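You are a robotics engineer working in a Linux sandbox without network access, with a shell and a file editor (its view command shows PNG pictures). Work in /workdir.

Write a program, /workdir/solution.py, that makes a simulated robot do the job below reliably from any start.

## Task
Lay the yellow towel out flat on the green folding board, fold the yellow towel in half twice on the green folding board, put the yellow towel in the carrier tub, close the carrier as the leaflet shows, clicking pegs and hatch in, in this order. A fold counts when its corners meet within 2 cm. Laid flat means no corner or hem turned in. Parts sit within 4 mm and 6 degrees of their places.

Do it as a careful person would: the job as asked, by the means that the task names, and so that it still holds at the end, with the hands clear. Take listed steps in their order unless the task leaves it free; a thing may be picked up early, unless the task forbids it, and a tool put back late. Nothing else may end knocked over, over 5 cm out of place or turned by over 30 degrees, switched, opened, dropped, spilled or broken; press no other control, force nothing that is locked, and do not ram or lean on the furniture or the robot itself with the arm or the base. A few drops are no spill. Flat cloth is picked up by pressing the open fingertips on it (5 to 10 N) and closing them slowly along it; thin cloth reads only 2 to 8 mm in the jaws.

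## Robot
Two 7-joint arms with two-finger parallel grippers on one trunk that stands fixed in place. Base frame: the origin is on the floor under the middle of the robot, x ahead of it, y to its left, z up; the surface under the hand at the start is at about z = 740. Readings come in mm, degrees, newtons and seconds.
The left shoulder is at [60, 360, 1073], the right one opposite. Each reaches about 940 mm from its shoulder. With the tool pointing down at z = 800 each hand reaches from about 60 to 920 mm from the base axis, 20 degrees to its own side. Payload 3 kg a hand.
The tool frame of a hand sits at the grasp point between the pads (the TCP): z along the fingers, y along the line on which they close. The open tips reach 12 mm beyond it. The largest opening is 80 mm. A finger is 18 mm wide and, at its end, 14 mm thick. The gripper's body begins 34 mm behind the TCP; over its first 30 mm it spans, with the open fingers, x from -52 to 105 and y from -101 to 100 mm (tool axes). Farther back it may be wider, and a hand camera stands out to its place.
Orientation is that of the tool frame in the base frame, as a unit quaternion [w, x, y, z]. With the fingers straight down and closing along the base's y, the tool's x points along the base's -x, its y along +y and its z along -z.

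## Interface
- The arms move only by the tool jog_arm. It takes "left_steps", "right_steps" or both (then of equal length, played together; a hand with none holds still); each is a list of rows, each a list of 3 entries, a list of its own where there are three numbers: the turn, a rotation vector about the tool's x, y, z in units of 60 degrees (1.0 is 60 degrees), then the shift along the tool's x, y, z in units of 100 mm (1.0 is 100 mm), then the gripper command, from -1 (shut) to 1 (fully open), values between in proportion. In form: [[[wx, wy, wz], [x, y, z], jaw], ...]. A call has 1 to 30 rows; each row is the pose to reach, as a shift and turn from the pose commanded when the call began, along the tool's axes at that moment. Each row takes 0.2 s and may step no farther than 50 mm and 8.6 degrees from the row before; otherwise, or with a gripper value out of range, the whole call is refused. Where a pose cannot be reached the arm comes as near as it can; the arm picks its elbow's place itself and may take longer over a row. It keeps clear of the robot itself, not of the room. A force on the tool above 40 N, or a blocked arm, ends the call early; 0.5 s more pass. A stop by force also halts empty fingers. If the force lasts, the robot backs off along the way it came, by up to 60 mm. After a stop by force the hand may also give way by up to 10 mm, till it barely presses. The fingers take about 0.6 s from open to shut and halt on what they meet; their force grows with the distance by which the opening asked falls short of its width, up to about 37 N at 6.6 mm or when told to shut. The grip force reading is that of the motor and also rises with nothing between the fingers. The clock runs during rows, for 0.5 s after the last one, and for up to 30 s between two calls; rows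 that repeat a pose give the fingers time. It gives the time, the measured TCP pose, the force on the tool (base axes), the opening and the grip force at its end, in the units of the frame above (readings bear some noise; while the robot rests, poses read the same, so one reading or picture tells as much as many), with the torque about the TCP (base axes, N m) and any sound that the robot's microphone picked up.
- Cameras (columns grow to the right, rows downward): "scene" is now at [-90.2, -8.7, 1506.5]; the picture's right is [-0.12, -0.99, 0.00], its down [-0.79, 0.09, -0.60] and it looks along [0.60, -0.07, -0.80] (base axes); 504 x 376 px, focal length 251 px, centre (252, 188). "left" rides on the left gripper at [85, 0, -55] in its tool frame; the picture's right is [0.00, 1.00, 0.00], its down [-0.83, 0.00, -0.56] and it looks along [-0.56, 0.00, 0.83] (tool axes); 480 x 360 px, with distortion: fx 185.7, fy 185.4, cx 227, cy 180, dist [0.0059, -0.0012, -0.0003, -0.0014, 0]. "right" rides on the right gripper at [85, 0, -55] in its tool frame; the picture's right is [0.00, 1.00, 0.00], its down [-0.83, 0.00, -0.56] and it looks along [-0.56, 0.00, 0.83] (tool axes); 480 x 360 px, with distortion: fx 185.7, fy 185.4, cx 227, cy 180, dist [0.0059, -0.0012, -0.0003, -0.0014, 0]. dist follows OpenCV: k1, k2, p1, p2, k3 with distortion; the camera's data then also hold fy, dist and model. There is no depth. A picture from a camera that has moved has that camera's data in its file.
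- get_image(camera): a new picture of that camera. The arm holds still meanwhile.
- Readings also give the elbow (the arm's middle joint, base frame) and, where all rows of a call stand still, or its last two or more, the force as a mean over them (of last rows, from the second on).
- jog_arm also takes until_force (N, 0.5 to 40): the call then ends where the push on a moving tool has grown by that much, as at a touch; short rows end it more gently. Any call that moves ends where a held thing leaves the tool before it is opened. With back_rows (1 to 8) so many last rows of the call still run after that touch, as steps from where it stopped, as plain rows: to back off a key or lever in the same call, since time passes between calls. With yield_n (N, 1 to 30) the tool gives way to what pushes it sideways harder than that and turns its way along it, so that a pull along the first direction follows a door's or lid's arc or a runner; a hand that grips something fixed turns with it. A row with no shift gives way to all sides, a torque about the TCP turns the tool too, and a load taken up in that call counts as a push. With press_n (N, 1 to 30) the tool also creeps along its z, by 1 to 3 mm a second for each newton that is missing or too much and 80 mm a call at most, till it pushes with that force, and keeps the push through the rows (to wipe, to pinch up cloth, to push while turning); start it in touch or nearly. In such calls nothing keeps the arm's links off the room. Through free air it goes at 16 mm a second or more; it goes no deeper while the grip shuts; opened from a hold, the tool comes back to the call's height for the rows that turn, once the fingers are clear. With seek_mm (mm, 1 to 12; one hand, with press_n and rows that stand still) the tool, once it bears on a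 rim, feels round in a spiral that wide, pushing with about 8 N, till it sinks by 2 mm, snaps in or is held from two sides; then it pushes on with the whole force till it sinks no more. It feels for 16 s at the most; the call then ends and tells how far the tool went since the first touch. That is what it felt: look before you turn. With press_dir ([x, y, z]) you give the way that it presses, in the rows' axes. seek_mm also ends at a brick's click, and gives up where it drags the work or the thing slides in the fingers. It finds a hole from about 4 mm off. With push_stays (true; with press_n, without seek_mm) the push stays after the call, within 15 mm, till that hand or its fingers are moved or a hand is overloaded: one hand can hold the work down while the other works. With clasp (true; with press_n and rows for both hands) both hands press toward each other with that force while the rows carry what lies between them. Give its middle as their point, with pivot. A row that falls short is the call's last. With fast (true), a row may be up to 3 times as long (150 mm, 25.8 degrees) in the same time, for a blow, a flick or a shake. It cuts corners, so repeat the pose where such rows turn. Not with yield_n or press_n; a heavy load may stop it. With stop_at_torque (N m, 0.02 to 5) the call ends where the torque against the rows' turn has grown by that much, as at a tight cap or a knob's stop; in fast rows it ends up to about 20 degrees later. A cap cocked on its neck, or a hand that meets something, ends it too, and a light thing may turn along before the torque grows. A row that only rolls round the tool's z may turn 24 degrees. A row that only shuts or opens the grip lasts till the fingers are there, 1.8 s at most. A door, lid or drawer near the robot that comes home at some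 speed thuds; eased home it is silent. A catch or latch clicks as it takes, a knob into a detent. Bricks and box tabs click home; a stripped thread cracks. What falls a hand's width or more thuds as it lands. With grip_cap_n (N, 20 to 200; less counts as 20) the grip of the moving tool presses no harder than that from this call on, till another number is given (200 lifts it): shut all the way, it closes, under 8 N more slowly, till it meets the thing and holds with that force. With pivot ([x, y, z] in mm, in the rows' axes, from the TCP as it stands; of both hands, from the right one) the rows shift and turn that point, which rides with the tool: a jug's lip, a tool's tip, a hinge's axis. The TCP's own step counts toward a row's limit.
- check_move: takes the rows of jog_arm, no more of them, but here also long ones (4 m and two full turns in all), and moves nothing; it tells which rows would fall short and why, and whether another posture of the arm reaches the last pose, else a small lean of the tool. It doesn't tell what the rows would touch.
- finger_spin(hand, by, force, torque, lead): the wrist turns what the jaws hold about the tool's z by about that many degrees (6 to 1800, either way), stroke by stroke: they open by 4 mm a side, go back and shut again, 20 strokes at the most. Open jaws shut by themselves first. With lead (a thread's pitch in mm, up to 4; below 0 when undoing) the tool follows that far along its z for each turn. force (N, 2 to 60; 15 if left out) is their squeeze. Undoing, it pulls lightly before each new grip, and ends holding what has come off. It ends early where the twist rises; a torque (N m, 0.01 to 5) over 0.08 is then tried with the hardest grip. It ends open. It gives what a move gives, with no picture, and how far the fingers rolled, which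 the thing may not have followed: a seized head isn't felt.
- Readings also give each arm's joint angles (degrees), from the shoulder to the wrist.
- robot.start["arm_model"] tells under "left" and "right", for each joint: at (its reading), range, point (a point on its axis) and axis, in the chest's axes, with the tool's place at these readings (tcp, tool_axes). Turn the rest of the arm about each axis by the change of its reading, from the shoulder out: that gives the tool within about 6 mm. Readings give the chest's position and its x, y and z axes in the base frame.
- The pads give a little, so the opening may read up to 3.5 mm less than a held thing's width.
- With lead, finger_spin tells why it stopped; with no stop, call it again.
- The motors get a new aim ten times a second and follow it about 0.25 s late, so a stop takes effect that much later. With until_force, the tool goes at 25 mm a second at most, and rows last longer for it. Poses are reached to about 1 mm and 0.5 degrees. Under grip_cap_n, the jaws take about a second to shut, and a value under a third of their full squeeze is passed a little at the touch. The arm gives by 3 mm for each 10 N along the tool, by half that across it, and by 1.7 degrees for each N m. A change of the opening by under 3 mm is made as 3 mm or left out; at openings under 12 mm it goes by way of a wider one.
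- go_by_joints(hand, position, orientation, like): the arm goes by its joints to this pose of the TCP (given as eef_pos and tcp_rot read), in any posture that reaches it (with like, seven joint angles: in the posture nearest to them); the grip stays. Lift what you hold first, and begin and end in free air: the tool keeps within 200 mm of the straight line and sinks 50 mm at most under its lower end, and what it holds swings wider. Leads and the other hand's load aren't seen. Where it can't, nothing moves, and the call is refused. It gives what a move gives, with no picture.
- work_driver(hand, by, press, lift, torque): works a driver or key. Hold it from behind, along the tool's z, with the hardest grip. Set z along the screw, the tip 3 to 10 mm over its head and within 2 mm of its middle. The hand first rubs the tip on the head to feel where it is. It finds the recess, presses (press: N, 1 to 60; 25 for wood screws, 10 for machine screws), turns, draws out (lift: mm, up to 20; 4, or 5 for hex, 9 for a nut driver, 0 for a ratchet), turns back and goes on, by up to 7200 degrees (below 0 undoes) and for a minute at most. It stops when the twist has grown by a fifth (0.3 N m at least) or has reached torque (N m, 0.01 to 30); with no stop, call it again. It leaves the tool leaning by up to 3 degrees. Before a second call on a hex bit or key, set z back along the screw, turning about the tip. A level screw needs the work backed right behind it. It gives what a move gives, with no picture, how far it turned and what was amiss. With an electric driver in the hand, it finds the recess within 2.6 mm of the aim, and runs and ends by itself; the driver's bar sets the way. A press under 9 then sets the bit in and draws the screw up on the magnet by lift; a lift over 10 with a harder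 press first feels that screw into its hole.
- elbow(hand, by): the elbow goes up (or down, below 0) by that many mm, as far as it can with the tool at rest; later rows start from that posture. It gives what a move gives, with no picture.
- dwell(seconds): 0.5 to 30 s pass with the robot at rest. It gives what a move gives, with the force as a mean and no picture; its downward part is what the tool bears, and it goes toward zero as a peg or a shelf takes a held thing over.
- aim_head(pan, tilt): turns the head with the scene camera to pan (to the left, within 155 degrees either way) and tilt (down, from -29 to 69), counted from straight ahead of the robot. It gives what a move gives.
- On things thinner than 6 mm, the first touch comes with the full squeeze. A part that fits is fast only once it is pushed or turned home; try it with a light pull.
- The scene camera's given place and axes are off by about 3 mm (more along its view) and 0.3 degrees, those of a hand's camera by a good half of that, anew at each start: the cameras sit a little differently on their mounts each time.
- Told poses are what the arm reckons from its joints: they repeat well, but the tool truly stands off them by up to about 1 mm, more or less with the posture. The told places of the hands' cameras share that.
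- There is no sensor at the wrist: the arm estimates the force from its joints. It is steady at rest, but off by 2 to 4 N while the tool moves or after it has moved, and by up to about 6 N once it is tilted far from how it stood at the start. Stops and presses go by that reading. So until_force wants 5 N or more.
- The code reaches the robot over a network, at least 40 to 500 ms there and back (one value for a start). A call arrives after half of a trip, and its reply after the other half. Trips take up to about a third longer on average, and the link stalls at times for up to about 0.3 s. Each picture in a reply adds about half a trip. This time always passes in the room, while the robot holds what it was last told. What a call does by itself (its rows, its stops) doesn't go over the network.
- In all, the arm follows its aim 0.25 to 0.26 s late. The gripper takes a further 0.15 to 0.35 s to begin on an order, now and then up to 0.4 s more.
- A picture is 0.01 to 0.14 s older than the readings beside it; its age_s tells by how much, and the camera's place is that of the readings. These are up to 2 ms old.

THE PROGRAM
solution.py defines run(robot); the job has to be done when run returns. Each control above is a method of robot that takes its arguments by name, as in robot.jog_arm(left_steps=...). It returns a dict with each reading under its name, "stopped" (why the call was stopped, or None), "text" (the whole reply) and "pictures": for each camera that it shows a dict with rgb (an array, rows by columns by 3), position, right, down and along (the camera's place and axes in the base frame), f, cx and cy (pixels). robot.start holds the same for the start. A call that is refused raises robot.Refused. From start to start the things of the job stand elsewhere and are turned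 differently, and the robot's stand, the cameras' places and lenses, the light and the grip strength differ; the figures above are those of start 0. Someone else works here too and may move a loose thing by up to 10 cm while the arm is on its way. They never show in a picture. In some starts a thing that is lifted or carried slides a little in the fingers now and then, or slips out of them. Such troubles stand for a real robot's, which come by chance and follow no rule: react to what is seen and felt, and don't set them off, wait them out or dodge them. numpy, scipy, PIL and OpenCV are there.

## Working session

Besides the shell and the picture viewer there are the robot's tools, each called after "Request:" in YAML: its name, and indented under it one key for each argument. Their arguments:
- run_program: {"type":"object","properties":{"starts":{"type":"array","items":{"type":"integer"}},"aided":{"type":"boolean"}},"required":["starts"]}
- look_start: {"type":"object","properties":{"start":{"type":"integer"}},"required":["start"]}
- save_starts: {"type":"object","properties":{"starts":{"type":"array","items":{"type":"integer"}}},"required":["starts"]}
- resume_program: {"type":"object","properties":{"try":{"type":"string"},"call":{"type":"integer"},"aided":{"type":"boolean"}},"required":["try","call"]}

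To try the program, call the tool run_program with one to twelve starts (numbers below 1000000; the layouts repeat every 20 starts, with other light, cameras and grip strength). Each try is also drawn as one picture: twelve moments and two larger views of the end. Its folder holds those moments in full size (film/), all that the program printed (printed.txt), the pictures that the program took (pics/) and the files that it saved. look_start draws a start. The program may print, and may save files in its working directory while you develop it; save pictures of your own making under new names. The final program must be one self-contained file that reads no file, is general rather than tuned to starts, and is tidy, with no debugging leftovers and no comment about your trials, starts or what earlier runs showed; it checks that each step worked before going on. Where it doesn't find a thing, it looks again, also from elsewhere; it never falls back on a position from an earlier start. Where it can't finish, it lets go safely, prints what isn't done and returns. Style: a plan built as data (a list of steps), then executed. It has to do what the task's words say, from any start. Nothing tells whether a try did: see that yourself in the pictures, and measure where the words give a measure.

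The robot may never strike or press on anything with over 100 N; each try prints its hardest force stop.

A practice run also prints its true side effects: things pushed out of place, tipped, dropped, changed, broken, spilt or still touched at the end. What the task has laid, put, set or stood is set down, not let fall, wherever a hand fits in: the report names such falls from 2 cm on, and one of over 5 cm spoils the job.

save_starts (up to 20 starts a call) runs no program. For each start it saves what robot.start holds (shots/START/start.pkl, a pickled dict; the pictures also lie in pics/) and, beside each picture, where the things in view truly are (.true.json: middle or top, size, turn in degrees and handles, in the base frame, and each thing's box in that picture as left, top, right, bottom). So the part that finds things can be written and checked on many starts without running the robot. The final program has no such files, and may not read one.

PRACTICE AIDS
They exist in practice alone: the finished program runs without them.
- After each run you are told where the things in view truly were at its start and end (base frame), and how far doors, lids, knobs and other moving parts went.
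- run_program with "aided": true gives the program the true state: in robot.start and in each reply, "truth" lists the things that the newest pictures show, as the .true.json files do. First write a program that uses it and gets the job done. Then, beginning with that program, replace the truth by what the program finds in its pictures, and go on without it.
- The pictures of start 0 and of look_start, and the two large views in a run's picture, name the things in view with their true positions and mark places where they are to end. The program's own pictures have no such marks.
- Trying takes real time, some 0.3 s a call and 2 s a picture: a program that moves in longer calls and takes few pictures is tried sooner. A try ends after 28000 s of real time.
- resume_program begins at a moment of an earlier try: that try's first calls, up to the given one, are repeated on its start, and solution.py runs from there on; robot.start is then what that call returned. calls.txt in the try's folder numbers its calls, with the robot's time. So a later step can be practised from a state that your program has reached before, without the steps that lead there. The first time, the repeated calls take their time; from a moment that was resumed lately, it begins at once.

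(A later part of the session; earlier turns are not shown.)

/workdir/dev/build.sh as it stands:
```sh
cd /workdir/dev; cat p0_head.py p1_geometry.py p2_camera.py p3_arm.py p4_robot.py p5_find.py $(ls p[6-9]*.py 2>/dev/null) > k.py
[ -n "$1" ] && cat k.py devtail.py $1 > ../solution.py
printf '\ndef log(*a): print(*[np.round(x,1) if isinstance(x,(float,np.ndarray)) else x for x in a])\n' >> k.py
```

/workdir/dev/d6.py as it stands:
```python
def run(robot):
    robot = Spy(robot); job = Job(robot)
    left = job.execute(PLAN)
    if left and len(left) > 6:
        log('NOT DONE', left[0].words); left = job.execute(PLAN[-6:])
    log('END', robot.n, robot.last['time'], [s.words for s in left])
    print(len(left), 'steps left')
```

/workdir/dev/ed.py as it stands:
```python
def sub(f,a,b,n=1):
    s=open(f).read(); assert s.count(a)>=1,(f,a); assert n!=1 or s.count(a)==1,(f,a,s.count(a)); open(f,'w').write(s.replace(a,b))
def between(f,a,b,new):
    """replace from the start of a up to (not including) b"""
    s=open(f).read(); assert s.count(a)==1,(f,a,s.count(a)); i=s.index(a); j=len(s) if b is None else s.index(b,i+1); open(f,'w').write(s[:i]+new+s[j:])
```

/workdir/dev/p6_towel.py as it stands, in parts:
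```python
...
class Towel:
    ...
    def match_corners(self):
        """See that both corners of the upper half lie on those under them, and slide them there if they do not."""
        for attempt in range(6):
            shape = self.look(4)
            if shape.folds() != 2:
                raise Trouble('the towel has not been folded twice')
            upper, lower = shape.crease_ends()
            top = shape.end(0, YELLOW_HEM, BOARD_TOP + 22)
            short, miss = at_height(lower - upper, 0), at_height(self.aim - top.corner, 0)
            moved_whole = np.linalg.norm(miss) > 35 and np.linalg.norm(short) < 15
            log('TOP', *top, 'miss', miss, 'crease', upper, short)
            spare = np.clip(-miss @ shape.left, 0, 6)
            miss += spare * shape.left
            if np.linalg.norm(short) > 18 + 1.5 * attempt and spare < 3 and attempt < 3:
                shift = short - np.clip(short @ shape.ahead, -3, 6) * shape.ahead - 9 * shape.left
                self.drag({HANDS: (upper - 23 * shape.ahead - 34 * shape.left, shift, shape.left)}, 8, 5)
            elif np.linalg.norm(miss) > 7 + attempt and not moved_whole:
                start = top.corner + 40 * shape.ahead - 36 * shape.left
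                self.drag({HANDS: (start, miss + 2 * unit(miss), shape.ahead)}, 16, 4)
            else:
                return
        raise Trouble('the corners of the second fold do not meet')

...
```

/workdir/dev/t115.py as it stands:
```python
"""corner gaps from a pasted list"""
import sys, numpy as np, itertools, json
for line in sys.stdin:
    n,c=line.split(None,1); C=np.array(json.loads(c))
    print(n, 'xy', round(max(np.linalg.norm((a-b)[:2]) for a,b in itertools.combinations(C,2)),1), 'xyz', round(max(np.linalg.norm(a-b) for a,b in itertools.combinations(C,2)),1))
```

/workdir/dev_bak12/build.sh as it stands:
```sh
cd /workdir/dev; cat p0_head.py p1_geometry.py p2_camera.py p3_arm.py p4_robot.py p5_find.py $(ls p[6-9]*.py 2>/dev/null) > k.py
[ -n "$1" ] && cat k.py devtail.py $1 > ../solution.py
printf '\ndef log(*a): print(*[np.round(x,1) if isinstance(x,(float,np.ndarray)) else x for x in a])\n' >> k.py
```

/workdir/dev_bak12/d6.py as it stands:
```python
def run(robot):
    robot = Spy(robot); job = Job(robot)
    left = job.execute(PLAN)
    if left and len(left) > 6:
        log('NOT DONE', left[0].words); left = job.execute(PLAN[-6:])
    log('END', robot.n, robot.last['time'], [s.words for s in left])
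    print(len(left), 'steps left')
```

```bash
cd /workdir; sed -n '/== click the near peg/,/== click the far peg/p' runs/084_start316/log.txt | grep -vE "picture|TOUCHUP|via|op (79|80)" | cut -c1-150 | sed 's/ J \[[^]]*\]//' | head -70
```

```text
== click the near peg in 217
PLAN peg near direct inf best 3.9 left [599.5,150.,876.] take z [1,-1,-10] 0.3 put z [0,0,-10] 0.0 w 35 53
CORR peg near [-1.6,1.3,0.] 0.4 89.8
#230 t531 jog l [707.9,-72.1,821.1] F [0,1,1] op 52.6 g 0  
#231 t533 jog l [708.7,-71.3,781.9] F [-1,1,3] op 52.6 g 0  {'until_force': 12}
#232 t535 jog l [708.2,-72.3,755.9] F [0,1,2] op 52.6 g 0  {'until_force': 10}
#233 t538 jog l [708.1,-72.4,755.8] F [0,1,2] op 35.3 g 44  
#234 t540 jog l [708.2,-72.1,800.3] F [-1,2,2] op 35.3 g 43  
#235 t542 jog l [707.6,-71.4,901.9] F [0,0,1] op 35.3 g 44  
#236 t544 go_ l [665.,71.8,922.4] F [0,2,3] op 0.0 g 30 like [29, 16, -8, 121, 3, 43, 39] 
    | heard: thud
    | stopped (left hand): the held thing left the tool; the commanded pose is now the measured one
TROUBLE Trouble('the left hand was stopped (left hand): the held thing left the tool; the commanded pose is now the measured one') 
#237 t546 jog l [664.9,68.4,921.1] F [1,0,2] op 53.3 g 0  
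#238 t548 jog l [664.5,71.7,967.8] F [2,0,1] op 53.3 g 0  
== click the near peg in 238
PLAN peg near direct inf best 9.1 left [480.5,-87.8,766.] take z [-4,0,-9] 3.2 put z [1,4,-9] 0.1 w 8 48.0
CORR peg near [0.1,-1.1,0.] 4.3 78.1
#253 t581 jog l [644.2,82.,820.8] F [2,0,3] op 48.0 g 0  
#254 t583 jog l [644.7,82.2,781.7] F [1,1,2] op 48.0 g 0  {'until_force': 12}
#255 t585 jog l [645.1,82.4,756.7] F [5,2,2] op 48.0 g 0  {'until_force': 10}
#256 t590 jog l [645.6,85.8,756.6] F [5,6,1] op 18.7 g 44  
#257 t592 jog l [642.9,78.5,801.3] F [2,-1,2] op 18.7 g 43  
#258 t594 jog l [642.4,78.5,902.9] F [1,1,2] op 18.7 g 44  
#259 t597 go_ l [491.5,-85.5,898.] F [-1,1,2] op 0.0 g 35  
    | heard: thud
    | stopped (left hand): the held thing left the tool; the commanded pose is now the measured one
TROUBLE Trouble('the left hand was stopped (left hand): the held thing left the tool; the commanded pose is now the measured one') 
#260 t599 jog l [491.4,-85.5,897.7] F [-1,1,2] op 47.8 g 0  
#261 t601 jog l [491.1,-85.2,943.4] F [-2,0,2] op 47.8 g 0  
== click the near peg in 261
TRANSFER peg near 0.2 right [480.5,-87.8,768.9] 120.0 [-1.8,-5.5,-8.2] [-4.2,0.,-9.1]
AGAIN peg near [1.4,-0.9,0.]
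#286 t654 jog r [505.,-57.1,836.1] F [-1,-1,0] op 39.8 g 0  
#287 t656 jog r [500.2,-70.9,798.6] F [0,0,0] op 39.8 g 0  {'until_force': 12}
#288 t658 jog r [497.4,-79.1,774.1] F [0,-2,0] op 39.8 g 0  {'until_force': 10}
#289 t661 jog r [497.4,-79.6,774.4] F [-1,-2,1] op 18.7 g 39  
#290 t663 jog r [496.2,-79.7,818.9] F [0,-1,-2] op 18.7 g 39  
#291 t665 jog r [496.1,-79.6,921.] F [-1,-1,0] op 18.7 g 39  
#292 t670 go_ r [488.9,-88.,898.6] F [0,2,-1] op 18.7 g 39  
#293 t671 jog r [489.,-87.2,813.5] F [0,0,0] op 18.7 g 39  
#294 t675 jog r [488.4,-88.1,773.6] F [-1,3,2] op 18.7 g 39  {'until_force': 7}
#295 t678 jog r [488.5,-88.6,773.5] F [0,2,1] op 39.6 g 0  
#296 t679 jog r [488.,-87.5,818.5] F [0,2,-1] op 39.6 g 0  
PLAN peg near direct inf best 2.7 left [598.1,151.1,876.] take z [0,0,-10] 0.1 put z [0,0,-10] 0.0 w 20.0 40.0
CORR peg near [-1.4,0.8,0.] 0.2 85.4
#309 t710 jog l [486.,-87.3,834.5] F [0,0,1] op 39.6 g 0  
#310 t712 jog l [486.8,-87.4,794.8] F [2,1,1] op 39.6 g 0  {'until_force': 12}
#311 t714 jog l [486.5,-88.,769.7] F [-1,1,2] op 39.6 g 0  {'until_force': 10}
#312 t717 jog l [486.5,-87.8,769.6] F [-1,1,1] op 18.5 g 41  
#313 t719 jog l [486.5,-86.4,814.8] F [0,0,0] op 18.5 g 41  
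#314 t721 jog l [485.8,-86.9,916.9] F [1,-2,1] op 18.5 g 41  
#315 t724 go_ l [598.,151.9,919.4] F [-1,0,2] op 18.5 g 40  
#316 t728 jog l [598.2,150.2,879.4] F [-1,1,2] op 18.5 g 41  {'until_force': 7}
#317 t730 jog l [598.,150.,879.4] F [-1,0,0] op 40.3 g 0  
#318 t731 jog l [598.2,150.2,924.6] F [0,2,1] op 40.3 g 0  
PLAN peg near direct 1.1 best 1.1 right home take z [0,9,-3] 1.0 put z [3,0,-9] 0.1 w 20.0 40.0
CORR peg near [1.6,0.,0.] 0.0 86.8
#327 t754 jog r [599.3,102.1,923.2] F [-2,-2,-1] op 39.6 g 0  
#328 t756 jog r [598.7,126.3,897.8] F [-1,-2,1] op 39.6 g 0  {'until_force': 12}
#329 t758 jog r [599.7,142.1,880.6] F [-1,-1,1] op 39.6 g 0  {'until_force': 10}
#330 t761 jog r [599.7,142.1,880.8] F [-1,-1,1] op 18.7 g 39  
#331 t763 jog r [599.3,141.4,925.5] F [-2,-2,1] op 18.7 g 40  
#332 t765 jog r [599.,141.2,994.1] F [-1,0,0] op 18.7 g 39  
#333 t768 go_ r [346.3,228.6,960.5] F [-1,-2,0] op 18.7 g 40  
#334 t770 jog r [346.8,229.,859.5] F [-2,-3,0] op 18.7 g 39  
LINE peg near [2.2,0.,0.] 0.1 95.2
#336 t774 jog r [349.4,227.6,839.5] F [-1,-2,0] op 18.7 g 38  {'until_force': 7}
    | stopped in row 14 (right hand): the force on the tool changed by as much as was asked; the commanded pose now lies on the row's line, as far alo
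LACK [0.6,-0.9,20.6] [-1.3,-2.3,-0.1] [18.,4.,14.]
```

```bash
cd /workdir/dev; cat > /tmp/e.py <<'EOF'
from ed import *
f='p6_towel.py'
sub(f,'''            spare = np.clip(-miss @ shape.left, 0, 6)
            miss += spare * shape.left
''','''            spare, lag = np.clip(-miss @ shape.left, 0, 6), min(top.inside - 6, miss @ shape.left + 7)
            lagging = lag > 3.5 + attempt
            miss += (max(lag - miss @ shape.left, 0) if lagging else spare) * shape.left
''')
sub(f,"            elif np.linalg.norm(miss) > 7 + attempt and not moved_whole:","            elif (lagging or np.linalg.norm(miss) > 7 + attempt) and not moved_whole:")
EOF
PYTHONPATH=. python3 /tmp/e.py; sh build.sh d6.py
```

```text
(no output)
```

Request:
run_program:
  starts: [332,339,343,325,340,342,324,327,329,330,338,346]

```text
start 332: the program ran to its end; ended at 1052 s after 418 calls; force stops 0; side effects: none; picture: runs/085_start332/film.png
truly, at the start (base frame, mm): yellow towel middle [594.0, 55.0, 764.0], its own corners [[730.0, -78.0, 759.0], [715.0, 226.0, 759.0], [554.0, 87.0, 764.0], [472.0, -79.0, 759.0]], 77% lying open; green folding board top [569.0, 47.0, 756.0], turned 90.0 degrees; carrier tub top [598.0, 378.0, 744.0], turned -90.0 degrees; carrier cover middle [594.0, -311.0, 795.0], turned -88.0 degrees; drinking bottle middle [766.0, 85.0, 757.0], turned -18.0 degrees; cover peg middle [833.0, 81.0, 750.0], turned 85.0 degrees; cover peg middle [849.0, 354.0, 750.0], turned 71.0 degrees; feeding hatch middle [807.0, -169.0, 776.0], turned 90.0 degrees; carrier tub middle [598.0, 378.0, 771.0], turned -90.0 degrees; green folding board middle [569.0, 47.0, 748.0], turned -90.0 degrees; peg block middle [785.0, 263.0, 751.0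], turned -90.0 degrees; bottle block middle [807.0, -136.0, 757.0], turned -90.0 degrees
truly, at the end (base frame, mm): yellow towel middle [595.0, 381.0, 761.0], its own corners [[661.0, 455.0, 767.0], [654.0, 457.0, 747.0], [669.0, 459.0, 753.0], [669.0, 451.0, 757.0]], 24% lying open; green folding board top [569.0, 47.0, 756.0], turned 90.0 degrees; carrier cover middle [599.0, 379.0, 848.0], turned -90.0 degrees; drinking bottle middle [684.0, 380.0, 882.0], turned 12.0 degrees; feeding hatch middle [519.0, 378.0, 873.0], turned 128.0 degrees
Could not stand the bottle in the cover: the left hand was stopped in row 4 (left hand): the held thing left the tool; the commanded pose is now the measured one.
0 steps left

start 339: the program ran to its end; ended at 1021 s after 437 calls; force stops 0; side effects: none; picture: runs/085_start339/film.png
truly, at the start (base frame, mm): yellow towel middle [544.0, -45.0, 764.0], its own corners [[680.0, -178.0, 759.0], [665.0, 126.0, 759.0], [504.0, -13.0, 764.0], [422.0, -179.0, 759.0]], 77% lying open; green folding board top [529.0, -61.0, 756.0], turned 90.0 degrees; carrier tub top [548.0, 278.0, 744.0], turned -90.0 degrees; carrier cover middle [536.0, -394.0, 795.0], turned -92.0 degrees; drinking bottle middle [792.0, -394.0, 757.0], turned -50.0 degrees; cover peg middle [743.0, 63.0, 750.0], turned 177.0 degrees; cover peg middle [721.0, -102.0, 750.0], turned -34.0 degrees; feeding hatch middle [735.0, -300.0, 776.0], turned 90.0 degrees; peg block middle [735.0, 163.0, 751.0], turned -90.0 degrees; carrier tub middle [548.0, 278.0, 771.0], turned -90.0 degrees; green folding board middle [529.0, -61.0, 748.0], turned -90.0 degrees; leaflet middle [906.0, -53.0, 873.0], turned -96.0 degrees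; bottle block middle [735.0, -267.0, 757.0], turned -90.0 degrees
truly, at the end (base frame, mm): yellow towel middle [546.0, 271.0, 761.0], its own corners [[608.0, 347.0, 766.0], [604.0, 348.0, 747.0], [617.0, 350.0, 751.0], [611.0, 348.0, 758.0]], 24% lying open; green folding board top [529.0, -61.0, 756.0], turned 90.0 degrees; carrier cover middle [548.0, 277.0, 848.0], turned -90.0 degrees; drinking bottle middle [634.0, 277.0, 882.0], turned -162.0 degrees; cover peg middle [402.0, 278.0, 802.0], turned 80.0 degrees; feeding hatch middle [468.0, 277.0, 873.0], turned 144.0 degrees
Could not click the near peg in: the peg near is not in the jaws as it should be.
Could not click the near peg in: the left hand does not get down to the peg near.
0 steps left

start 343: the program ran to its end; ended at 681 s after 343 calls; force stops 0; side effects: none; picture: runs/085_start343/film.png
truly, at the start (base frame, mm): yellow towel middle [494.0, -95.0, 764.0], its own corners [[630.0, -228.0, 758.0], [615.0, 76.0, 759.0], [454.0, -63.0, 764.0], [372.0, -229.0, 759.0]], 77% lying open; green folding board top [470.0, -97.0, 756.0], turned 89.0 degrees; carrier tub top [498.0, 228.0, 744.0], turned -90.0 degrees; carrier cover middle [474.0, -508.0, 795.0], turned -167.0 degrees; drinking bottle middle [687.0, -255.0, 790.0], turned -97.0 degrees; cover peg middle [694.0, 270.0, 750.0], turned 6.0 degrees; cover peg middle [772.0, 200.0, 750.0], turned 0.0 degrees; feeding hatch middle [679.0, -325.0, 776.0], turned 83.0 degrees; carrier tub middle [498.0, 228.0, 771.0], turned -90.0 degrees; green folding board middle [470.0, -97.0, 748.0], turned -91.0 degrees; peg block middle [685.0, 113.0, 751.0], turned -90.0 degrees; bottle block middle [683.0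, -293.0, 757.0], turned -97.0 degrees
truly, at the end (base frame, mm): yellow towel middle [498.0, 225.0, 761.0], its own corners [[563.0, 299.0, 763.0], [551.0, 304.0, 747.0], [564.0, 306.0, 751.0], [563.0, 301.0, 758.0]], 23% lying open; green folding board top [470.0, -97.0, 756.0], turned 89.0 degrees; carrier cover middle [497.0, 228.0, 848.0], turned -90.0 degrees; drinking bottle middle [582.0, 228.0, 882.0], turned -54.0 degrees; cover peg middle [352.0, 229.0, 802.0], turned 168.0 degrees; feeding hatch middle [417.0, 229.0, 873.0], turned 115.0 degrees
0 steps left

start 325: the program ran to its end; ended at 803 s after 396 calls; force stops 0; side effects: none; picture: runs/085_start325/film.png
truly, at the start (base frame, mm): yellow towel middle [594.0, 105.0, 764.0], its own corners [[730.0, -28.0, 759.0], [715.0, 276.0, 759.0], [554.0, 137.0, 764.0], [472.0, -29.0, 759.0]], 77% lying open; green folding board top [588.0, 98.0, 756.0], turned 90.0 degrees; carrier tub top [598.0, 428.0, 744.0], turned -90.0 degrees; carrier cover middle [614.0, -295.0, 795.0], turned 4.0 degrees; drinking bottle middle [777.0, 82.0, 757.0], turned -166.0 degrees; cover peg middle [819.0, 424.0, 750.0], turned -57.0 degrees; cover peg middle [803.0, -2.0, 750.0], turned -20.0 degrees; feeding hatch middle [790.0, -156.0, 776.0], turned 92.0 degrees; carrier tub middle [598.0, 428.0, 771.0], turned -90.0 degrees; bottle block middle [789.0, -123.0, 757.0], turned -88.0 degrees; green folding board middle [588.0, 98.0, 748.0], turned -90.0 degrees; peg block middle [785.0, 313.0, 751.0], turned -90.0 degrees; leaflet middle [965.0, 27.0, 873.0], turned -92.0 degrees
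truly, at the end (base frame, mm): yellow towel middle [591.0, 421.0, 760.0], its own corners [[659.0, 496.0, 766.0], [650.0, 500.0, 747.0], [661.0, 502.0, 752.0], [667.0, 495.0, 758.0]], 25% lying open; green folding board top [588.0, 98.0, 756.0], turned 90.0 degrees; carrier cover middle [597.0, 426.0, 848.0], turned -90.0 degrees; drinking bottle middle [682.0, 426.0, 882.0], turned -147.0 degrees; cover peg middle [742.0, 428.0, 802.0], turned 13.0 degrees; feeding hatch middle [517.0, 426.0, 873.0], turned 155.0 degrees
0 steps left

start 340: the program ran to its end; ended at 862 s after 401 calls; force stops 0; side effects: none; picture: runs/085_start340/film.png
truly, at the start (base frame, mm): yellow towel middle [444.0, 5.0, 764.0], its own corners [[580.0, -128.0, 759.0], [565.0, 176.0, 759.0], [404.0, 37.0, 764.0], [322.0, -129.0, 759.0]], 77% lying open; green folding board top [422.0, -27.0, 756.0], turned 90.0 degrees; carrier tub top [448.0, 328.0, 744.0], turned -90.0 degrees; carrier cover middle [465.0, -421.0, 795.0], turned 179.0 degrees; drinking bottle middle [643.0, 28.0, 757.0], turned 43.0 degrees; cover peg middle [653.0, 325.0, 750.0], turned 34.0 degrees; cover peg middle [649.0, 112.0, 750.0], turned 96.0 degrees; feeding hatch middle [657.0, -285.0, 776.0], turned 102.0 degrees; bottle block middle [650.0, -253.0, 757.0], turned -78.0 degrees; carrier tub middle [448.0, 328.0, 771.0], turned -90.0 degrees; peg block middle [635.0, 213.0, 751.0], turned -90.0 degrees; leaflet middle [813.0, 35.0, 873.0], turned -90.0 degrees; green folding board middle [422.0, -27.0, 748.0], turned -90.0 degrees
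truly, at the end (base frame, mm): yellow towel middle [447.0, 325.0, 760.0], its own corners [[510.0, 403.0, 765.0], [504.0, 404.0, 747.0], [518.0, 408.0, 752.0], [511.0, 403.0, 758.0]], 24% lying open; green folding board top [422.0, -27.0, 756.0], turned 90.0 degrees; carrier cover middle [449.0, 329.0, 848.0], turned -90.0 degrees; drinking bottle middle [534.0, 329.0, 882.0], turned -63.0 degrees; cover peg middle [302.0, 328.0, 802.0], turned 171.0 degrees; feeding hatch middle [369.0, 329.0, 873.0], turned -149.0 degrees
truly, parts that move: door lever turns from 0 (shut) to 40 (open) degrees: -0 at the start, -0 to -0 on the way, -0 at the end
Could not click the hatch in: the right hand was stopped in row 1 (right hand): the held thing left the tool; the commanded pose is now the measured one.
0 steps left

start 342: the program ran to its end; ended at 894 s after 427 calls; force stops 0; side effects: none; picture: runs/085_start342/film.png
truly, at the start (base frame, mm): yellow towel middle [579.0, 70.0, 764.0], its own corners [[714.0, -65.0, 759.0], [702.0, 240.0, 759.0], [539.0, 103.0, 764.0], [456.0, -63.0, 759.0]], 78% lying open; green folding board top [588.0, 98.0, 756.0], turned 90.0 degrees; carrier tub top [598.0, 428.0, 744.0], turned -90.0 degrees; carrier cover middle [598.0, -237.0, 795.0], turned -90.0 degrees; drinking bottle middle [780.0, 149.0, 757.0], turned 172.0 degrees; cover peg middle [837.0, 356.0, 750.0], turned -93.0 degrees; cover peg middle [814.0, 235.0, 750.0], turned -111.0 degrees; feeding hatch middle [791.0, -150.0, 776.0], turned 93.0 degrees; carrier tub middle [598.0, 428.0, 771.0], turned -90.0 degrees; bottle block middle [790.0, -117.0, 757.0], turned -87.0 degrees; green folding board middle [588.0, 98.0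, 748.0], turned -90.0 degrees; leaflet middle [962.0, 81.0, 873.0], turned -87.0 degrees; peg block middle [785.0, 313.0, 751.0], turned -90.0 degrees
truly, at the end (base frame, mm): yellow towel middle [597.0, 425.0, 760.0], its own corners [[664.0, 495.0, 768.0], [656.0, 500.0, 747.0], [668.0, 507.0, 750.0], [667.0, 499.0, 757.0]], 24% lying open; green folding board top [588.0, 98.0, 756.0], turned 90.0 degrees; carrier cover middle [601.0, 429.0, 848.0], turned -90.0 degrees; drinking bottle middle [686.0, 428.0, 882.0], turned -129.0 degrees; cover peg middle [454.0, 429.0, 802.0], turned 169.0 degrees; feeding hatch middle [521.0, 429.0, 873.0], turned 146.0 degrees
0 steps left

start 324: the program ran to its end; ended at 737 s after 362 calls; force stops 0; side effects: none; picture: runs/085_start324/film.png
truly, at the start (base frame, mm): yellow towel middle [529.0, -53.0, 764.0], its own corners [[666.0, -186.0, 759.0], [649.0, 119.0, 759.0], [489.0, -21.0, 764.0], [408.0, -188.0, 759.0]], 78% lying open; green folding board top [525.0, -53.0, 756.0], turned 92.0 degrees; carrier tub top [548.0, 278.0, 744.0], turned -90.0 degrees; carrier cover middle [505.0, -450.0, 795.0], turned 102.0 degrees; drinking bottle middle [766.0, -143.0, 757.0], turned 57.0 degrees; cover peg middle [756.0, 49.0, 750.0], turned 151.0 degrees; cover peg middle [740.0, -13.0, 750.0], turned -149.0 degrees; feeding hatch middle [751.0, -320.0, 776.0], turned 94.0 degrees; carrier tub middle [548.0, 278.0, 771.0], turned -90.0 degrees; peg block middle [735.0, 163.0, 751.0], turned -90.0 degrees; green folding board middle [525.0, -53.0, 748.0], turned -88.0 degrees; bottle block middle [748.0, -287.0, 757.0], turned -86.0 degrees
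truly, at the end (base frame, mm): yellow towel middle [551.0, 278.0, 763.0], its own corners [[610.0, 352.0, 762.0], [598.0, 354.0, 747.0], [614.0, 352.0, 750.0], [617.0, 350.0, 755.0]], 23% lying open; green folding board top [526.0, -53.0, 756.0], turned 92.0 degrees; carrier cover middle [548.0, 279.0, 848.0], turned -90.0 degrees; drinking bottle middle [633.0, 280.0, 882.0], turned -151.0 degrees; cover peg middle [402.0, 278.0, 802.0], turned -168.0 degrees; cover peg middle [694.0, 278.0, 802.0], turned -12.0 degrees; feeding hatch middle [468.0, 279.0, 873.0], turned 148.0 degrees
truly, parts that move: door lever turns from 0 (shut) to 40 (open) degrees: -0 at the start, -0 to -0 on the way, -0 at the end
0 steps left

start 327: the program ran to its end; ended at 837 s after 413 calls; force stops 0; side effects: none; picture: runs/085_start327/film.png
truly, at the start (base frame, mm): yellow towel middle [544.0, 105.0, 764.0], its own corners [[680.0, -28.0, 759.0], [665.0, 276.0, 759.0], [504.0, 137.0, 764.0], [422.0, -29.0, 759.0]], 77% lying open; green folding board top [526.0, 98.0, 756.0], turned 89.0 degrees; carrier tub top [548.0, 428.0, 744.0], turned -90.0 degrees; carrier cover middle [616.0, -346.0, 795.0], turned -83.0 degrees; drinking bottle middle [783.0, 76.0, 757.0], turned -34.0 degrees; cover peg middle [781.0, 199.0, 750.0], turned -135.0 degrees; cover peg middle [772.0, 419.0, 750.0], turned 138.0 degrees; feeding hatch middle [764.0, -99.0, 776.0], turned 103.0 degrees; carrier tub middle [548.0, 428.0, 771.0], turned -90.0 degrees; green folding board middle [526.0, 98.0, 748.0], turned -91.0 degrees; bottle block middle [757.0, -67.0, 757.0], turned -77.0 degrees; peg block middle [735.0, 313.0, 751.0], turned -90.0 degrees
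truly, at the end (base frame, mm): yellow towel middle [552.0, 426.0, 763.0], its own corners [[609.0, 503.0, 762.0], [605.0, 501.0, 747.0], [619.0, 501.0, 750.0], [617.0, 500.0, 756.0]], 23% lying open; green folding board top [526.0, 98.0, 756.0], turned 89.0 degrees; carrier cover middle [549.0, 428.0, 848.0], turned -90.0 degrees; drinking bottle middle [634.0, 427.0, 882.0], turned 105.0 degrees; cover peg middle [403.0, 428.0, 802.0], turned 168.0 degrees; feeding hatch middle [469.0, 428.0, 873.0], turned 67.0 degrees
truly, parts that move: door lever turns from 0 (shut) to 40 (open) degrees: -0 at the start, -0 to -0 on the way, -0 at the end
Could not click the near peg in: the peg near has moved.
0 steps left

start 329: the program ran to its end; ended at 889 s after 398 calls; force stops 0; side effects: none; picture: runs/085_start329/film.png
truly, at the start (base frame, mm): yellow towel middle [433.0, -56.0, 764.0], its own corners [[570.0, -188.0, 759.0], [553.0, 117.0, 759.0], [393.0, -24.0, 764.0], [312.0, -191.0, 759.0]], 77% lying open; green folding board top [434.0, -47.0, 756.0], turned 89.0 degrees; carrier tub top [448.0, 278.0, 744.0], turned -90.0 degrees; carrier cover middle [445.0, -463.0, 795.0], turned -88.0 degrees; drinking bottle middle [634.0, -127.0, 757.0], turned 137.0 degrees; cover peg middle [639.0, -17.0, 750.0], turned 143.0 degrees; cover peg middle [668.0, 57.0, 750.0], turned -6.0 degrees; feeding hatch middle [638.0, -294.0, 776.0], turned 92.0 degrees; bottle block middle [637.0, -261.0, 757.0], turned -88.0 degrees; peg block middle [635.0, 163.0, 751.0], turned -90.0 degrees; carrier tub middle [448.0, 278.0, 771.0], turned -90.0 degrees; leaflet middle [819.0, -79.0, 873.0], turned -90.0 degrees; green folding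 board middle [434.0, -47.0, 748.0], turned -91.0 degrees
truly, at the end (base frame, mm): yellow towel middle [447.0, 276.0, 759.0], its own corners [[506.0, 358.0, 761.0], [508.0, 350.0, 747.0], [516.0, 355.0, 752.0], [523.0, 352.0, 757.0]], 26% lying open; green folding board top [434.0, -47.0, 756.0], turned 89.0 degrees; carrier cover middle [453.0, 275.0, 848.0], turned -91.0 degrees; drinking bottle middle [538.0, 274.0, 882.0], turned -84.0 degrees; cover peg middle [306.0, 277.0, 802.0], turned -169.0 degrees; feeding hatch middle [373.0, 276.0, 873.0], turned -177.0 degrees
truly, parts that move: door lever turns from 0 (shut) to 40 (open) degrees: -0 at the start, -0 to -0 on the way, -0 at the end
Could not set the cover on the tub: the right hand was stopped in row 7 (right hand): the held thing left the tool; the commanded pose is now the measured one.
Could not click the hatch in: the hatch does not go in.
0 steps left

start 330: the program ran to its end; ended at 782 s after 354 calls; force stops 0; side effects: none; picture: runs/085_start330/film.png
truly, at the start (base frame, mm): yellow towel middle [485.0, -55.0, 764.0], its own corners [[613.0, -196.0, 759.0], [615.0, 109.0, 759.0], [446.0, -21.0, 764.0], [355.0, -182.0, 759.0]], 76% lying open; green folding board top [481.0, -53.0, 756.0], turned 91.0 degrees; carrier tub top [498.0, 278.0, 744.0], turned -90.0 degrees; carrier cover middle [502.0, -449.0, 795.0], turned -174.0 degrees; drinking bottle middle [690.0, -158.0, 757.0], turned 116.0 degrees; cover peg middle [694.0, -33.0, 750.0], turned -150.0 degrees; cover peg middle [767.0, 145.0, 750.0], turned 22.0 degrees; feeding hatch middle [700.0, -315.0, 776.0], turned 87.0 degrees; green folding board middle [481.0, -53.0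, 748.0], turned -89.0 degrees; carrier tub middle [498.0, 278.0, 771.0], turned -90.0 degrees; peg block middle [685.0, 163.0, 751.0], turned -90.0 degrees; bottle block middle [701.0, -282.0, 757.0], turned -93.0 degrees; leaflet middle [866.0, -141.0, 873.0], turned -94.0 degrees
truly, at the end (base frame, mm): yellow towel middle [493.0, 270.0, 760.0], its own corners [[563.0, 340.0, 766.0], [556.0, 346.0, 747.0], [568.0, 346.0, 752.0], [564.0, 341.0, 758.0]], 25% lying open; green folding board top [482.0, -53.0, 756.0], turned 91.0 degrees; carrier cover middle [497.0, 277.0, 848.0], turned -90.0 degrees; drinking bottle middle [582.0, 278.0, 882.0], turned -172.0 degrees; cover peg middle [351.0, 276.0, 802.0], turned 171.0 degrees; feeding hatch middle [417.0, 277.0, 873.0], turned 157.0 degrees
truly, parts that move: door lever turns from 0 (shut) to 40 (open) degrees: -0 at the start, -0 to -0 on the way, -0 at the end
0 steps left

start 338: the program ran to its end; ended at 1233 s after 857 calls; force stops 0; side effects: none; picture: runs/085_start338/film.png
truly, at the start (base frame, mm): yellow towel middle [490.0, 47.0, 764.0], its own corners [[628.0, -84.0, 759.0], [608.0, 221.0, 759.0], [449.0, 79.0, 764.0], [371.0, -89.0, 759.0]], 77% lying open; green folding board top [478.0, 46.0, 756.0], turned 91.0 degrees; carrier tub top [498.0, 378.0, 744.0], turned -90.0 degrees; carrier cover middle [498.0, -287.0, 795.0], turned -90.0 degrees; drinking bottle middle [687.0, 53.0, 757.0], turned -3.0 degrees; cover peg middle [670.0, 173.0, 750.0], turned -178.0 degrees; cover peg middle [743.0, 284.0, 750.0], turned -67.0 degrees; feeding hatch middle [721.0, -207.0, 776.0], turned 56.0 degrees; bottle block middle [739.0, -180.0, 757.0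], turned -124.0 degrees; carrier tub middle [498.0, 378.0, 771.0], turned -90.0 degrees; green folding board middle [478.0, 46.0, 748.0], turned -89.0 degrees; peg block middle [685.0, 263.0, 751.0], turned -90.0 degrees; leaflet middle [874.0, 134.0, 873.0], turned -89.0 degrees
truly, at the end (base frame, mm): yellow towel middle [495.0, 373.0, 761.0], its own corners [[562.0, 454.0, 762.0], [551.0, 448.0, 747.0], [569.0, 450.0, 752.0], [558.0, 456.0, 756.0]], 24% lying open; green folding board top [478.0, 46.0, 756.0], turned 91.0 degrees; carrier cover middle [497.0, 378.0, 848.0], turned -90.0 degrees; drinking bottle middle [583.0, 378.0, 882.0], turned -55.0 degrees; cover peg middle [352.0, 378.0, 802.0], turned -169.0 degrees; feeding hatch middle [417.0, 378.0, 873.0], turned 94.0 degrees
Could not click the near peg in: the right hand finds no way to [348. 375. 857.].
Could not click the near peg in: the right hand finds no way to [349. 376. 857.].
Could not click the near peg in: the right hand finds no way to [349. 375. 857.].
0 steps left

start 346: the program ran to its end; ended at 858 s after 390 calls; force stops 1, the hardest at 40 N; side effects: none; picture: runs/085_start346/film.png
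truly, at the start (base frame, mm): yellow towel middle [537.0, -95.0, 764.0], its own corners [[665.0, -235.0, 759.0], [666.0, 70.0, 759.0], [498.0, -61.0, 764.0], [408.0, -223.0, 759.0]], 76% lying open; green folding board top [538.0, -102.0, 756.0], turned 90.0 degrees; carrier tub top [548.0, 228.0, 744.0], turned -90.0 degrees; carrier cover middle [553.0, -538.0, 795.0], turned -176.0 degrees; drinking bottle middle [743.0, 16.0, 757.0], turned 135.0 degrees; cover peg middle [774.0, 192.0, 750.0], turned 43.0 degrees; cover peg middle [741.0, -111.0, 750.0], turned -50.0 degrees; feeding hatch middle [751.0, -357.0, 776.0], turned 93.0 degrees; peg block middle [735.0, 113.0, 751.0], turned -90.0 degrees; green folding board middle [538.0, -102.0, 748.0], turned -90.0 degrees; carrier tub middle [548.0, 228.0, 771.0], turned -90.0 degrees; bottle block middle [750.0, -324.0, 757.0], turned -87.0 degrees; leaflet middle [921.0, -74.0, 873.0], turned -87.0 degrees
truly, at the end (base frame, mm): yellow towel middle [548.0, 225.0, 762.0], its own corners [[614.0, 300.0, 763.0], [606.0, 299.0, 747.0], [620.0, 298.0, 751.0], [612.0, 303.0, 757.0]], 24% lying open; green folding board top [538.0, -102.0, 756.0], turned 90.0 degrees; carrier cover middle [549.0, 229.0, 848.0], turned -90.0 degrees; drinking bottle middle [635.0, 228.0, 882.0], turned -52.0 degrees; feeding hatch middle [469.0, 229.0, 873.0], turned 138.0 degrees
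truly, parts that move: door lever turns from 0 (shut) to 40 (open) degrees: -0 at the start, -0 to -0 on the way, -0 at the end
Could not click the near peg in: the peg near is not in the jaws as it should be.
0 steps left
```

```bash
cd /workdir; python3 dev/t115.py <<'EOF'
332 [[661.0, 455.0, 767.0], [654.0, 457.0, 747.0], [669.0, 459.0, 753.0], [669.0, 451.0, 757.0]]
339 [[608.0, 347.0, 766.0], [604.0, 348.0, 747.0], [617.0, 350.0, 751.0], [611.0, 348.0, 758.0]]
343 [[563.0, 299.0, 763.0], [551.0, 304.0, 747.0], [564.0, 306.0, 751.0], [563.0, 301.0, 758.0]]
325 [[659.0, 496.0, 766.0], [650.0, 500.0, 747.0], [661.0, 502.0, 752.0], [667.0, 495.0, 758.0]]
340 [[510.0, 403.0, 765.0], [504.0, 404.0, 747.0], [518.0, 408.0, 752.0], [511.0, 403.0, 758.0]]
342 [[664.0, 495.0, 768.0], [656.0, 500.0, 747.0], [668.0, 507.0, 750.0], [667.0, 499.0, 757.0]]
324 [[610.0, 352.0, 762.0], [598.0, 354.0, 747.0], [614.0, 352.0, 750.0], [617.0, 350.0, 755.0]]
327 [[609.0, 503.0, 762.0], [605.0, 501.0, 747.0], [619.0, 501.0, 750.0], [617.0, 500.0, 756.0]]
329 [[506.0, 358.0, 761.0], [508.0, 350.0, 747.0], [516.0, 355.0, 752.0], [523.0, 352.0, 757.0]]
330 [[563.0, 340.0, 766.0], [556.0, 346.0, 747.0], [568.0, 346.0, 752.0], [564.0, 341.0, 758.0]]
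338 [[562.0, 454.0, 762.0], [551.0, 448.0, 747.0], [569.0, 450.0, 752.0], [558.0, 456.0, 756.0]]
346 [[614.0, 300.0, 763.0], [606.0, 299.0, 747.0], [620.0, 298.0, 751.0], [612.0, 303.0, 757.0]]
EOF
cp -r dev dev_bak13; sed -n '/== click the near peg/,/== click the far peg/p' runs/085_start338/log.txt > /tmp/l.txt; grep -c REFUSED /tmp/l.txt;  grep -E "PLAN|TROUBLE|==|LINE" /tmp/l.txt | cut -c1-160; grep -m14 -B3 -E "REFUSED" /tmp/l.txt | cut -c1-170 | head -40; grep REFUSED /tmp/l.txt | sed 's/.*REFUSED//; s/\[.*//' | sort | uniq -c
```

```text
332 xy 16.2 xyz 21.3
339 xy 13.2 xyz 19.4
343 xy 13.2 xyz 20.6
325 xy 17.7 xyz 21.4
340 xy 14.6 xyz 19.0
342 xy 13.9 xyz 23.0
324 xy 19.4 xyz 21.0
327 xy 14.0 xyz 15.7
329 xy 18.0 xyz 18.5
330 xy 12.0 xyz 21.1
338 xy 18.1 xyz 19.5
346 xy 14.0 xyz 17.9
248
== click the near peg in 213
PLAN peg near direct inf best 6.4 left [599.5,296.6,876.] take z [0,0,-10] 0.3 put z [0,0,-10] 0.0 w 35 53
PLAN peg near direct 4.3 best 4.3 right home take z [0,10,-1] 2.0 put z [1,0,-10] 2.3 w 20.0 40.0
TROUBLE Trouble('the right hand finds no way to [348. 375. 857.]') 
== click the near peg in 387
PLAN peg near direct 7.3 best 5.8 left [599.6,296.7,876.] take z [0,0,-10] 0.0 put z [0,0,-10] 0.0 w 20.0 40.0
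PLAN peg near direct 4.2 best 4.2 right home take z [0,10,-1] 1.9 put z [1,0,-10] 2.3 w 20.0 40.0
TROUBLE Trouble('the right hand finds no way to [349. 376. 857.]') 
== click the near peg in 558
PLAN peg near direct 7.2 best 5.8 left [599.5,296.4,876.] take z [0,0,-10] 0.0 put z [0,0,-10] 0.0 w 20.0 40.0
PLAN peg near direct 4.2 best 4.2 right home take z [0,10,-1] 1.9 put z [1,0,-10] 2.3 w 20.0 40.0
TROUBLE Trouble('the right hand finds no way to [349. 375. 857.]') 
== click the near peg in 717
PLAN peg near direct 8.1 best 6.6 left [535.8,454.8,876.] take z [0,0,-10] 0.0 put z [0,0,-10] 0.0 w 20.0 40.0
PLAN peg near direct 5.1 best 5.1 left home take z [0,-10,-1] 1.7 put z [1,0,-10] 3.3 w 20.0 40.0
LINE peg near [0.5,0.4,0.] 0.1 82.8
== click the far peg in 756
#244 t511 jog r [602.2,289.9,881.5] F [1,-1,-3] op 18.8 g 30 J [16,72,47,69,80,32,-140]  
#245 t513 jog r [602.6,289.6,926.3] F [0,0,-1] op 18.8 g 30 J [15,67,48,72,80,30,-138]  
#246 t514 jog r [602.3,289.4,993.7] F [0,0,-3] op 18.8 g 30 J [13,60,49,75,80,29,-132]  
#247 go_by_joints REFUSED it found no way there; nothing moved [43,71,61,53,-63,80,-91]
#248 t517 go_ r [374.2,388.6,986.7] F [1,-2,-3] op 18.8 g 30 J [28,65,55,65,8,54,-112]  
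#249 go_by_joints REFUSED it found no way there; nothing moved [43,71,61,53,-63,80,-91]
#250 t518 go_ r [328.7,382.8,935.2] F [1,-1,0] op 18.8 g 30 J [35,68,58,59,-28,67,-102]  
#251 go_by_joints REFUSED it found no way there; nothing moved [43,71,61,53,-63,80,-91]
#252 t520 go_ r [332.3,378.2,916.1] F [1,0,0] op 18.8 g 30 J [40,69,57,56,-43,73,-97]  
#253 go_by_joints REFUSED it found no way there; nothing moved [43,71,61,53,-63,80,-91]
   refused [348.5,375.4,908.4] [43.,71.,61.,53.,-63.,80.,-91.]
   via [42.,67.,60.,55.,-60.,78.,-102.]
#254 go_by_joints REFUSED it found no way there; nothing moved [42,67,60,55,-60,78,-102]
#255 t522 go_ r [334.7,378.4,927.] F [1,-2,-2] op 18.8 g 30 J [41,68,58,56,-50,75,-100]  
#256 go_by_joints REFUSED it found no way there; nothing moved [42,67,60,55,-60,78,-102]
#257 t523 go_ r [336.5,379.1,933.9] F [1,0,-2] op 18.8 g 29 J [42,66,56,56,-52,76,-101]  
#258 go_by_joints REFUSED it found no way there; nothing moved [42,67,60,55,-60,78,-102]
#259 go_by_joints REFUSED it found no way there; nothing moved [42,67,58,56,-56,77,-102]
   refused [348.5,375.4,908.4] [43.,71.,61.,53.,-63.,80.,-91.]
   via [32.,67.,58.,58.,-16.,84.,-92.]
#260 t525 go_ r [322.3,324.7,949.7] F [-1,0,0] op 18.8 g 30 J [32,67,57,58,-16,84,-92]  
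#261 go_by_joints REFUSED it found no way there; nothing moved [43,71,61,53,-63,80,-91]
#262 t527 go_ r [333.3,344.5,915.9] F [2,-3,0] op 18.8 g 30 J [38,68,57,55,-37,81,-92]  
#263 go_by_joints REFUSED it found no way there; nothing moved [43,71,61,53,-63,80,-91]
#264 t528 go_ r [340.5,358.8,908.7] F [-1,-1,-1] op 18.8 g 30 J [41,68,56,55,-48,79,-92]  
#265 go_by_joints REFUSED it found no way there; nothing moved [43,71,61,53,-63,80,-91]
#266 t529 go_ r [344.2,366.8,907.5] F [1,-1,0] op 18.8 g 30 J [43,68,54,54,-51,78,-93]  
#267 go_by_joints REFUSED it found no way there; nothing moved [43,71,61,53,-63,80,-91]
   refused [348.5,375.4,908.4] [43.,71.,61.,53.,-63.,80.,-91.]
   via [43.,82.,67.,31.,-34.,78.,-140.]
#268 t532 go_ r [373.9,394.5,918.3] F [1,-1,-3] op 18.8 g 30 J [43,83,69,31,-35,78,-140]  
#269 go_by_joints REFUSED it found no way there; nothing moved [43,71,61,53,-63,80,-91]
#270 t533 go_ r [353.7,387.1,909.9] F [2,1,-1] op 18.8 g 30 J [43,77,66,42,-50,79,-116]  
#271 go_by_joints REFUSED it found no way there; nothing moved [43,71,61,53,-63,80,-91]
    248  it found no way there; nothing moved 
```

```bash
cd /workdir/dev; ls; wc -l p*.py; cat build.sh; cat strip.py | head -60
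```

```text
base0.py
build.sh
d1.py
d10.py
d11.py
d12.py
d13.py
d14.py
d15.py
d16.py
d17.py
d18.py
d2.py
d3.py
d4.py
d5.py
d6.py
d7.py
d8.py
d9.py
devtail.py
ds.py
dv.py
e1.py
e2.py
e3.py
e4.py
e5.py
e6.py
e7.py
e8.py
e9.py
ed.py
f2.sh
k.py
last.sh
lg.sh
m1.py
m2.py
m3.py
mont.py
old_p6.txt
old_p6_crease.txt
old_p6_straddle.txt
old_stow.txt
p0_head.py
p1_geometry.py
p2_camera.py
p3_arm.py
p4_robot.py
p5_find.py
p6_towel.py
p7_parts.py
p8_plan.py
pv.py
rp.py
sec.sh
st.sh
st2.sh
strip.py
sv.py
t1.py
t10.py
t100.py
t101.py
t102.py
t103.py
t104.py
t105.py
t106.py
t107.py
t108.py
t11.py
t110.py
t111.py
t112.py
t113.py
t114.py
t115.py
t12.py
t13.py
t14.py
t15.py
t16.py
t17.py
t18.py
t19.py
t2.py
t20.py
t21.py
t22.py
t23.py
t24.py
t25.py
t26.py
t27.py
t28.py
t29.py
t3.py
t30.py
t31.py
t32.py
t33.py
t34.py
t35.py
t36.py
t37.py
t38.py
t39.py
t4.py
t40.py
t41.py
t42.py
t43.py
t44.py
t45.py
t46.py
t47.py
t48.py
t5.py
t50.py
t51.py
t52.py
t53.py
t54.py
t55.py
t56.py
t57.py
t58.py
t59.py
t6.py
t60.py
t61.py
t62.py
t63.py
t64.py
t65.py
t66.py
t67.py
t68.py
t69.py
t7.py
t70.py
t71.py
t72.py
t73.py
t74.py
t75.py
t76.py
t77.py
t8.py
t80.py
t81.py
t82.py
t83.py
t84.py
t85.py
t86.py
t87.py
t88.py
t89.py
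t9.py
t90.py
t91.py
t92.py
t93.py
t94.py
t95.py
t96.py
t97.py
t98.py
t99.py
tl.sh
v1.py
var.sh
vt.py
zv.py
    77 p0_head.py
    81 p1_geometry.py
   222 p2_camera.py
   128 p3_arm.py
   266 p4_robot.py
   356 p5_find.py
   544 p6_towel.py
   434 p7_parts.py
    85 p8_plan.py
    10 pv.py
  2203 total
cd /workdir/dev; cat p0_head.py p1_geometry.py p2_camera.py p3_arm.py p4_robot.py p5_find.py $(ls p[6-9]*.py 2>/dev/null) > k.py
[ -n "$1" ] && cat k.py devtail.py $1 > ../solution.py
printf '\ndef log(*a): print(*[np.round(x,1) if isinstance(x,(float,np.ndarray)) else x for x in a])\n' >> k.py
import re, glob, sys, ast
src = ''.join(open(f).read() for f in sorted(glob.glob('/workdir/dev/p[0-9]_*.py')))
src = re.sub(r"    def snap\(self, hand, tag\):\n.*\n\n", "", src)
out = []
for line in src.split('\n'):
    s = line.strip()
    if s.startswith(('log(', 'LASTSCORE', 'self.eyes.robot.towel()', 'self.snap(')) or re.match(r'if [^:]*: log\(', s):
        continue
    out.append(line)
src = '\n'.join(out)
src = re.sub(r'\n{4,}', '\n\n\n', src).rstrip('\n') + '\n'
tree = ast.parse(src)
assert not re.search(r'(?<![.\w])log\(', src.replace('log(red', '').replace('log(blue', '')), 'log left'
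for bad in ('LASTSCORE', 'traceback', 'truth', 'pickle', 'open('):
    assert bad not in src, bad
names = {n.id for n in ast.walk(tree) if isinstance(n, ast.Name) and isinstance(n.ctx, ast.Load)} | {n.attr for n in ast.walk(tree) if isinstance(n, ast.Attribute)}
strings = {n.value for n in ast.walk(tree) if isinstance(n, ast.Constant) and isinstance(n.value, str)}
for n in ast.walk(tree):
    if isinstance(n, (ast.FunctionDef, ast.ClassDef)) and n.name not in names | strings and n.name not in ('__init__', 'run'):
        print('unused def', n.name)
    if isinstance(n, ast.FunctionDef):
        loads = {m.id for m in ast.walk(n) if isinstance(m, ast.Name) and isinstance(m.ctx, ast.Load)}
        for m in ast.walk(n):
            if isinstance(m, ast.Name) and isinstance(m.ctx, ast.Store) and m.id not in loads and m.id != '_':
                print('unused local', n.name, m.id)
        for a in n.args.args:
            if a.arg not in loads and a.arg != 'self':
                print('unused arg', n.name, a.arg)
for n in tree.body:
    if isinstance(n, ast.Assign):
        for m in ast.walk(n):
            if isinstance(m, ast.Name) and isinstance(m.ctx, ast.Store) and m.id not in names:
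                print('unused global', m.id)
loaded = {n.attr for n in ast.walk(tree) if isinstance(n, ast.Attribute) and isinstance(n.ctx, ast.Load)}
for n in ast.walk(tree):
    if isinstance(n, ast.Attribute) and isinstance(n.ctx, ast.Store) and n.attr not in loaded | strings:
        print('unused attr', n.attr)
print('lines', src.count('\n'), 'long', sum(len(l) > 120 for l in src.split('\n')), 'max', max(map(len, src.split('\n'))))
open(sys.argv[1] if len(sys.argv) > 1 else '/workdir/solution.py', 'w').write(src)
```

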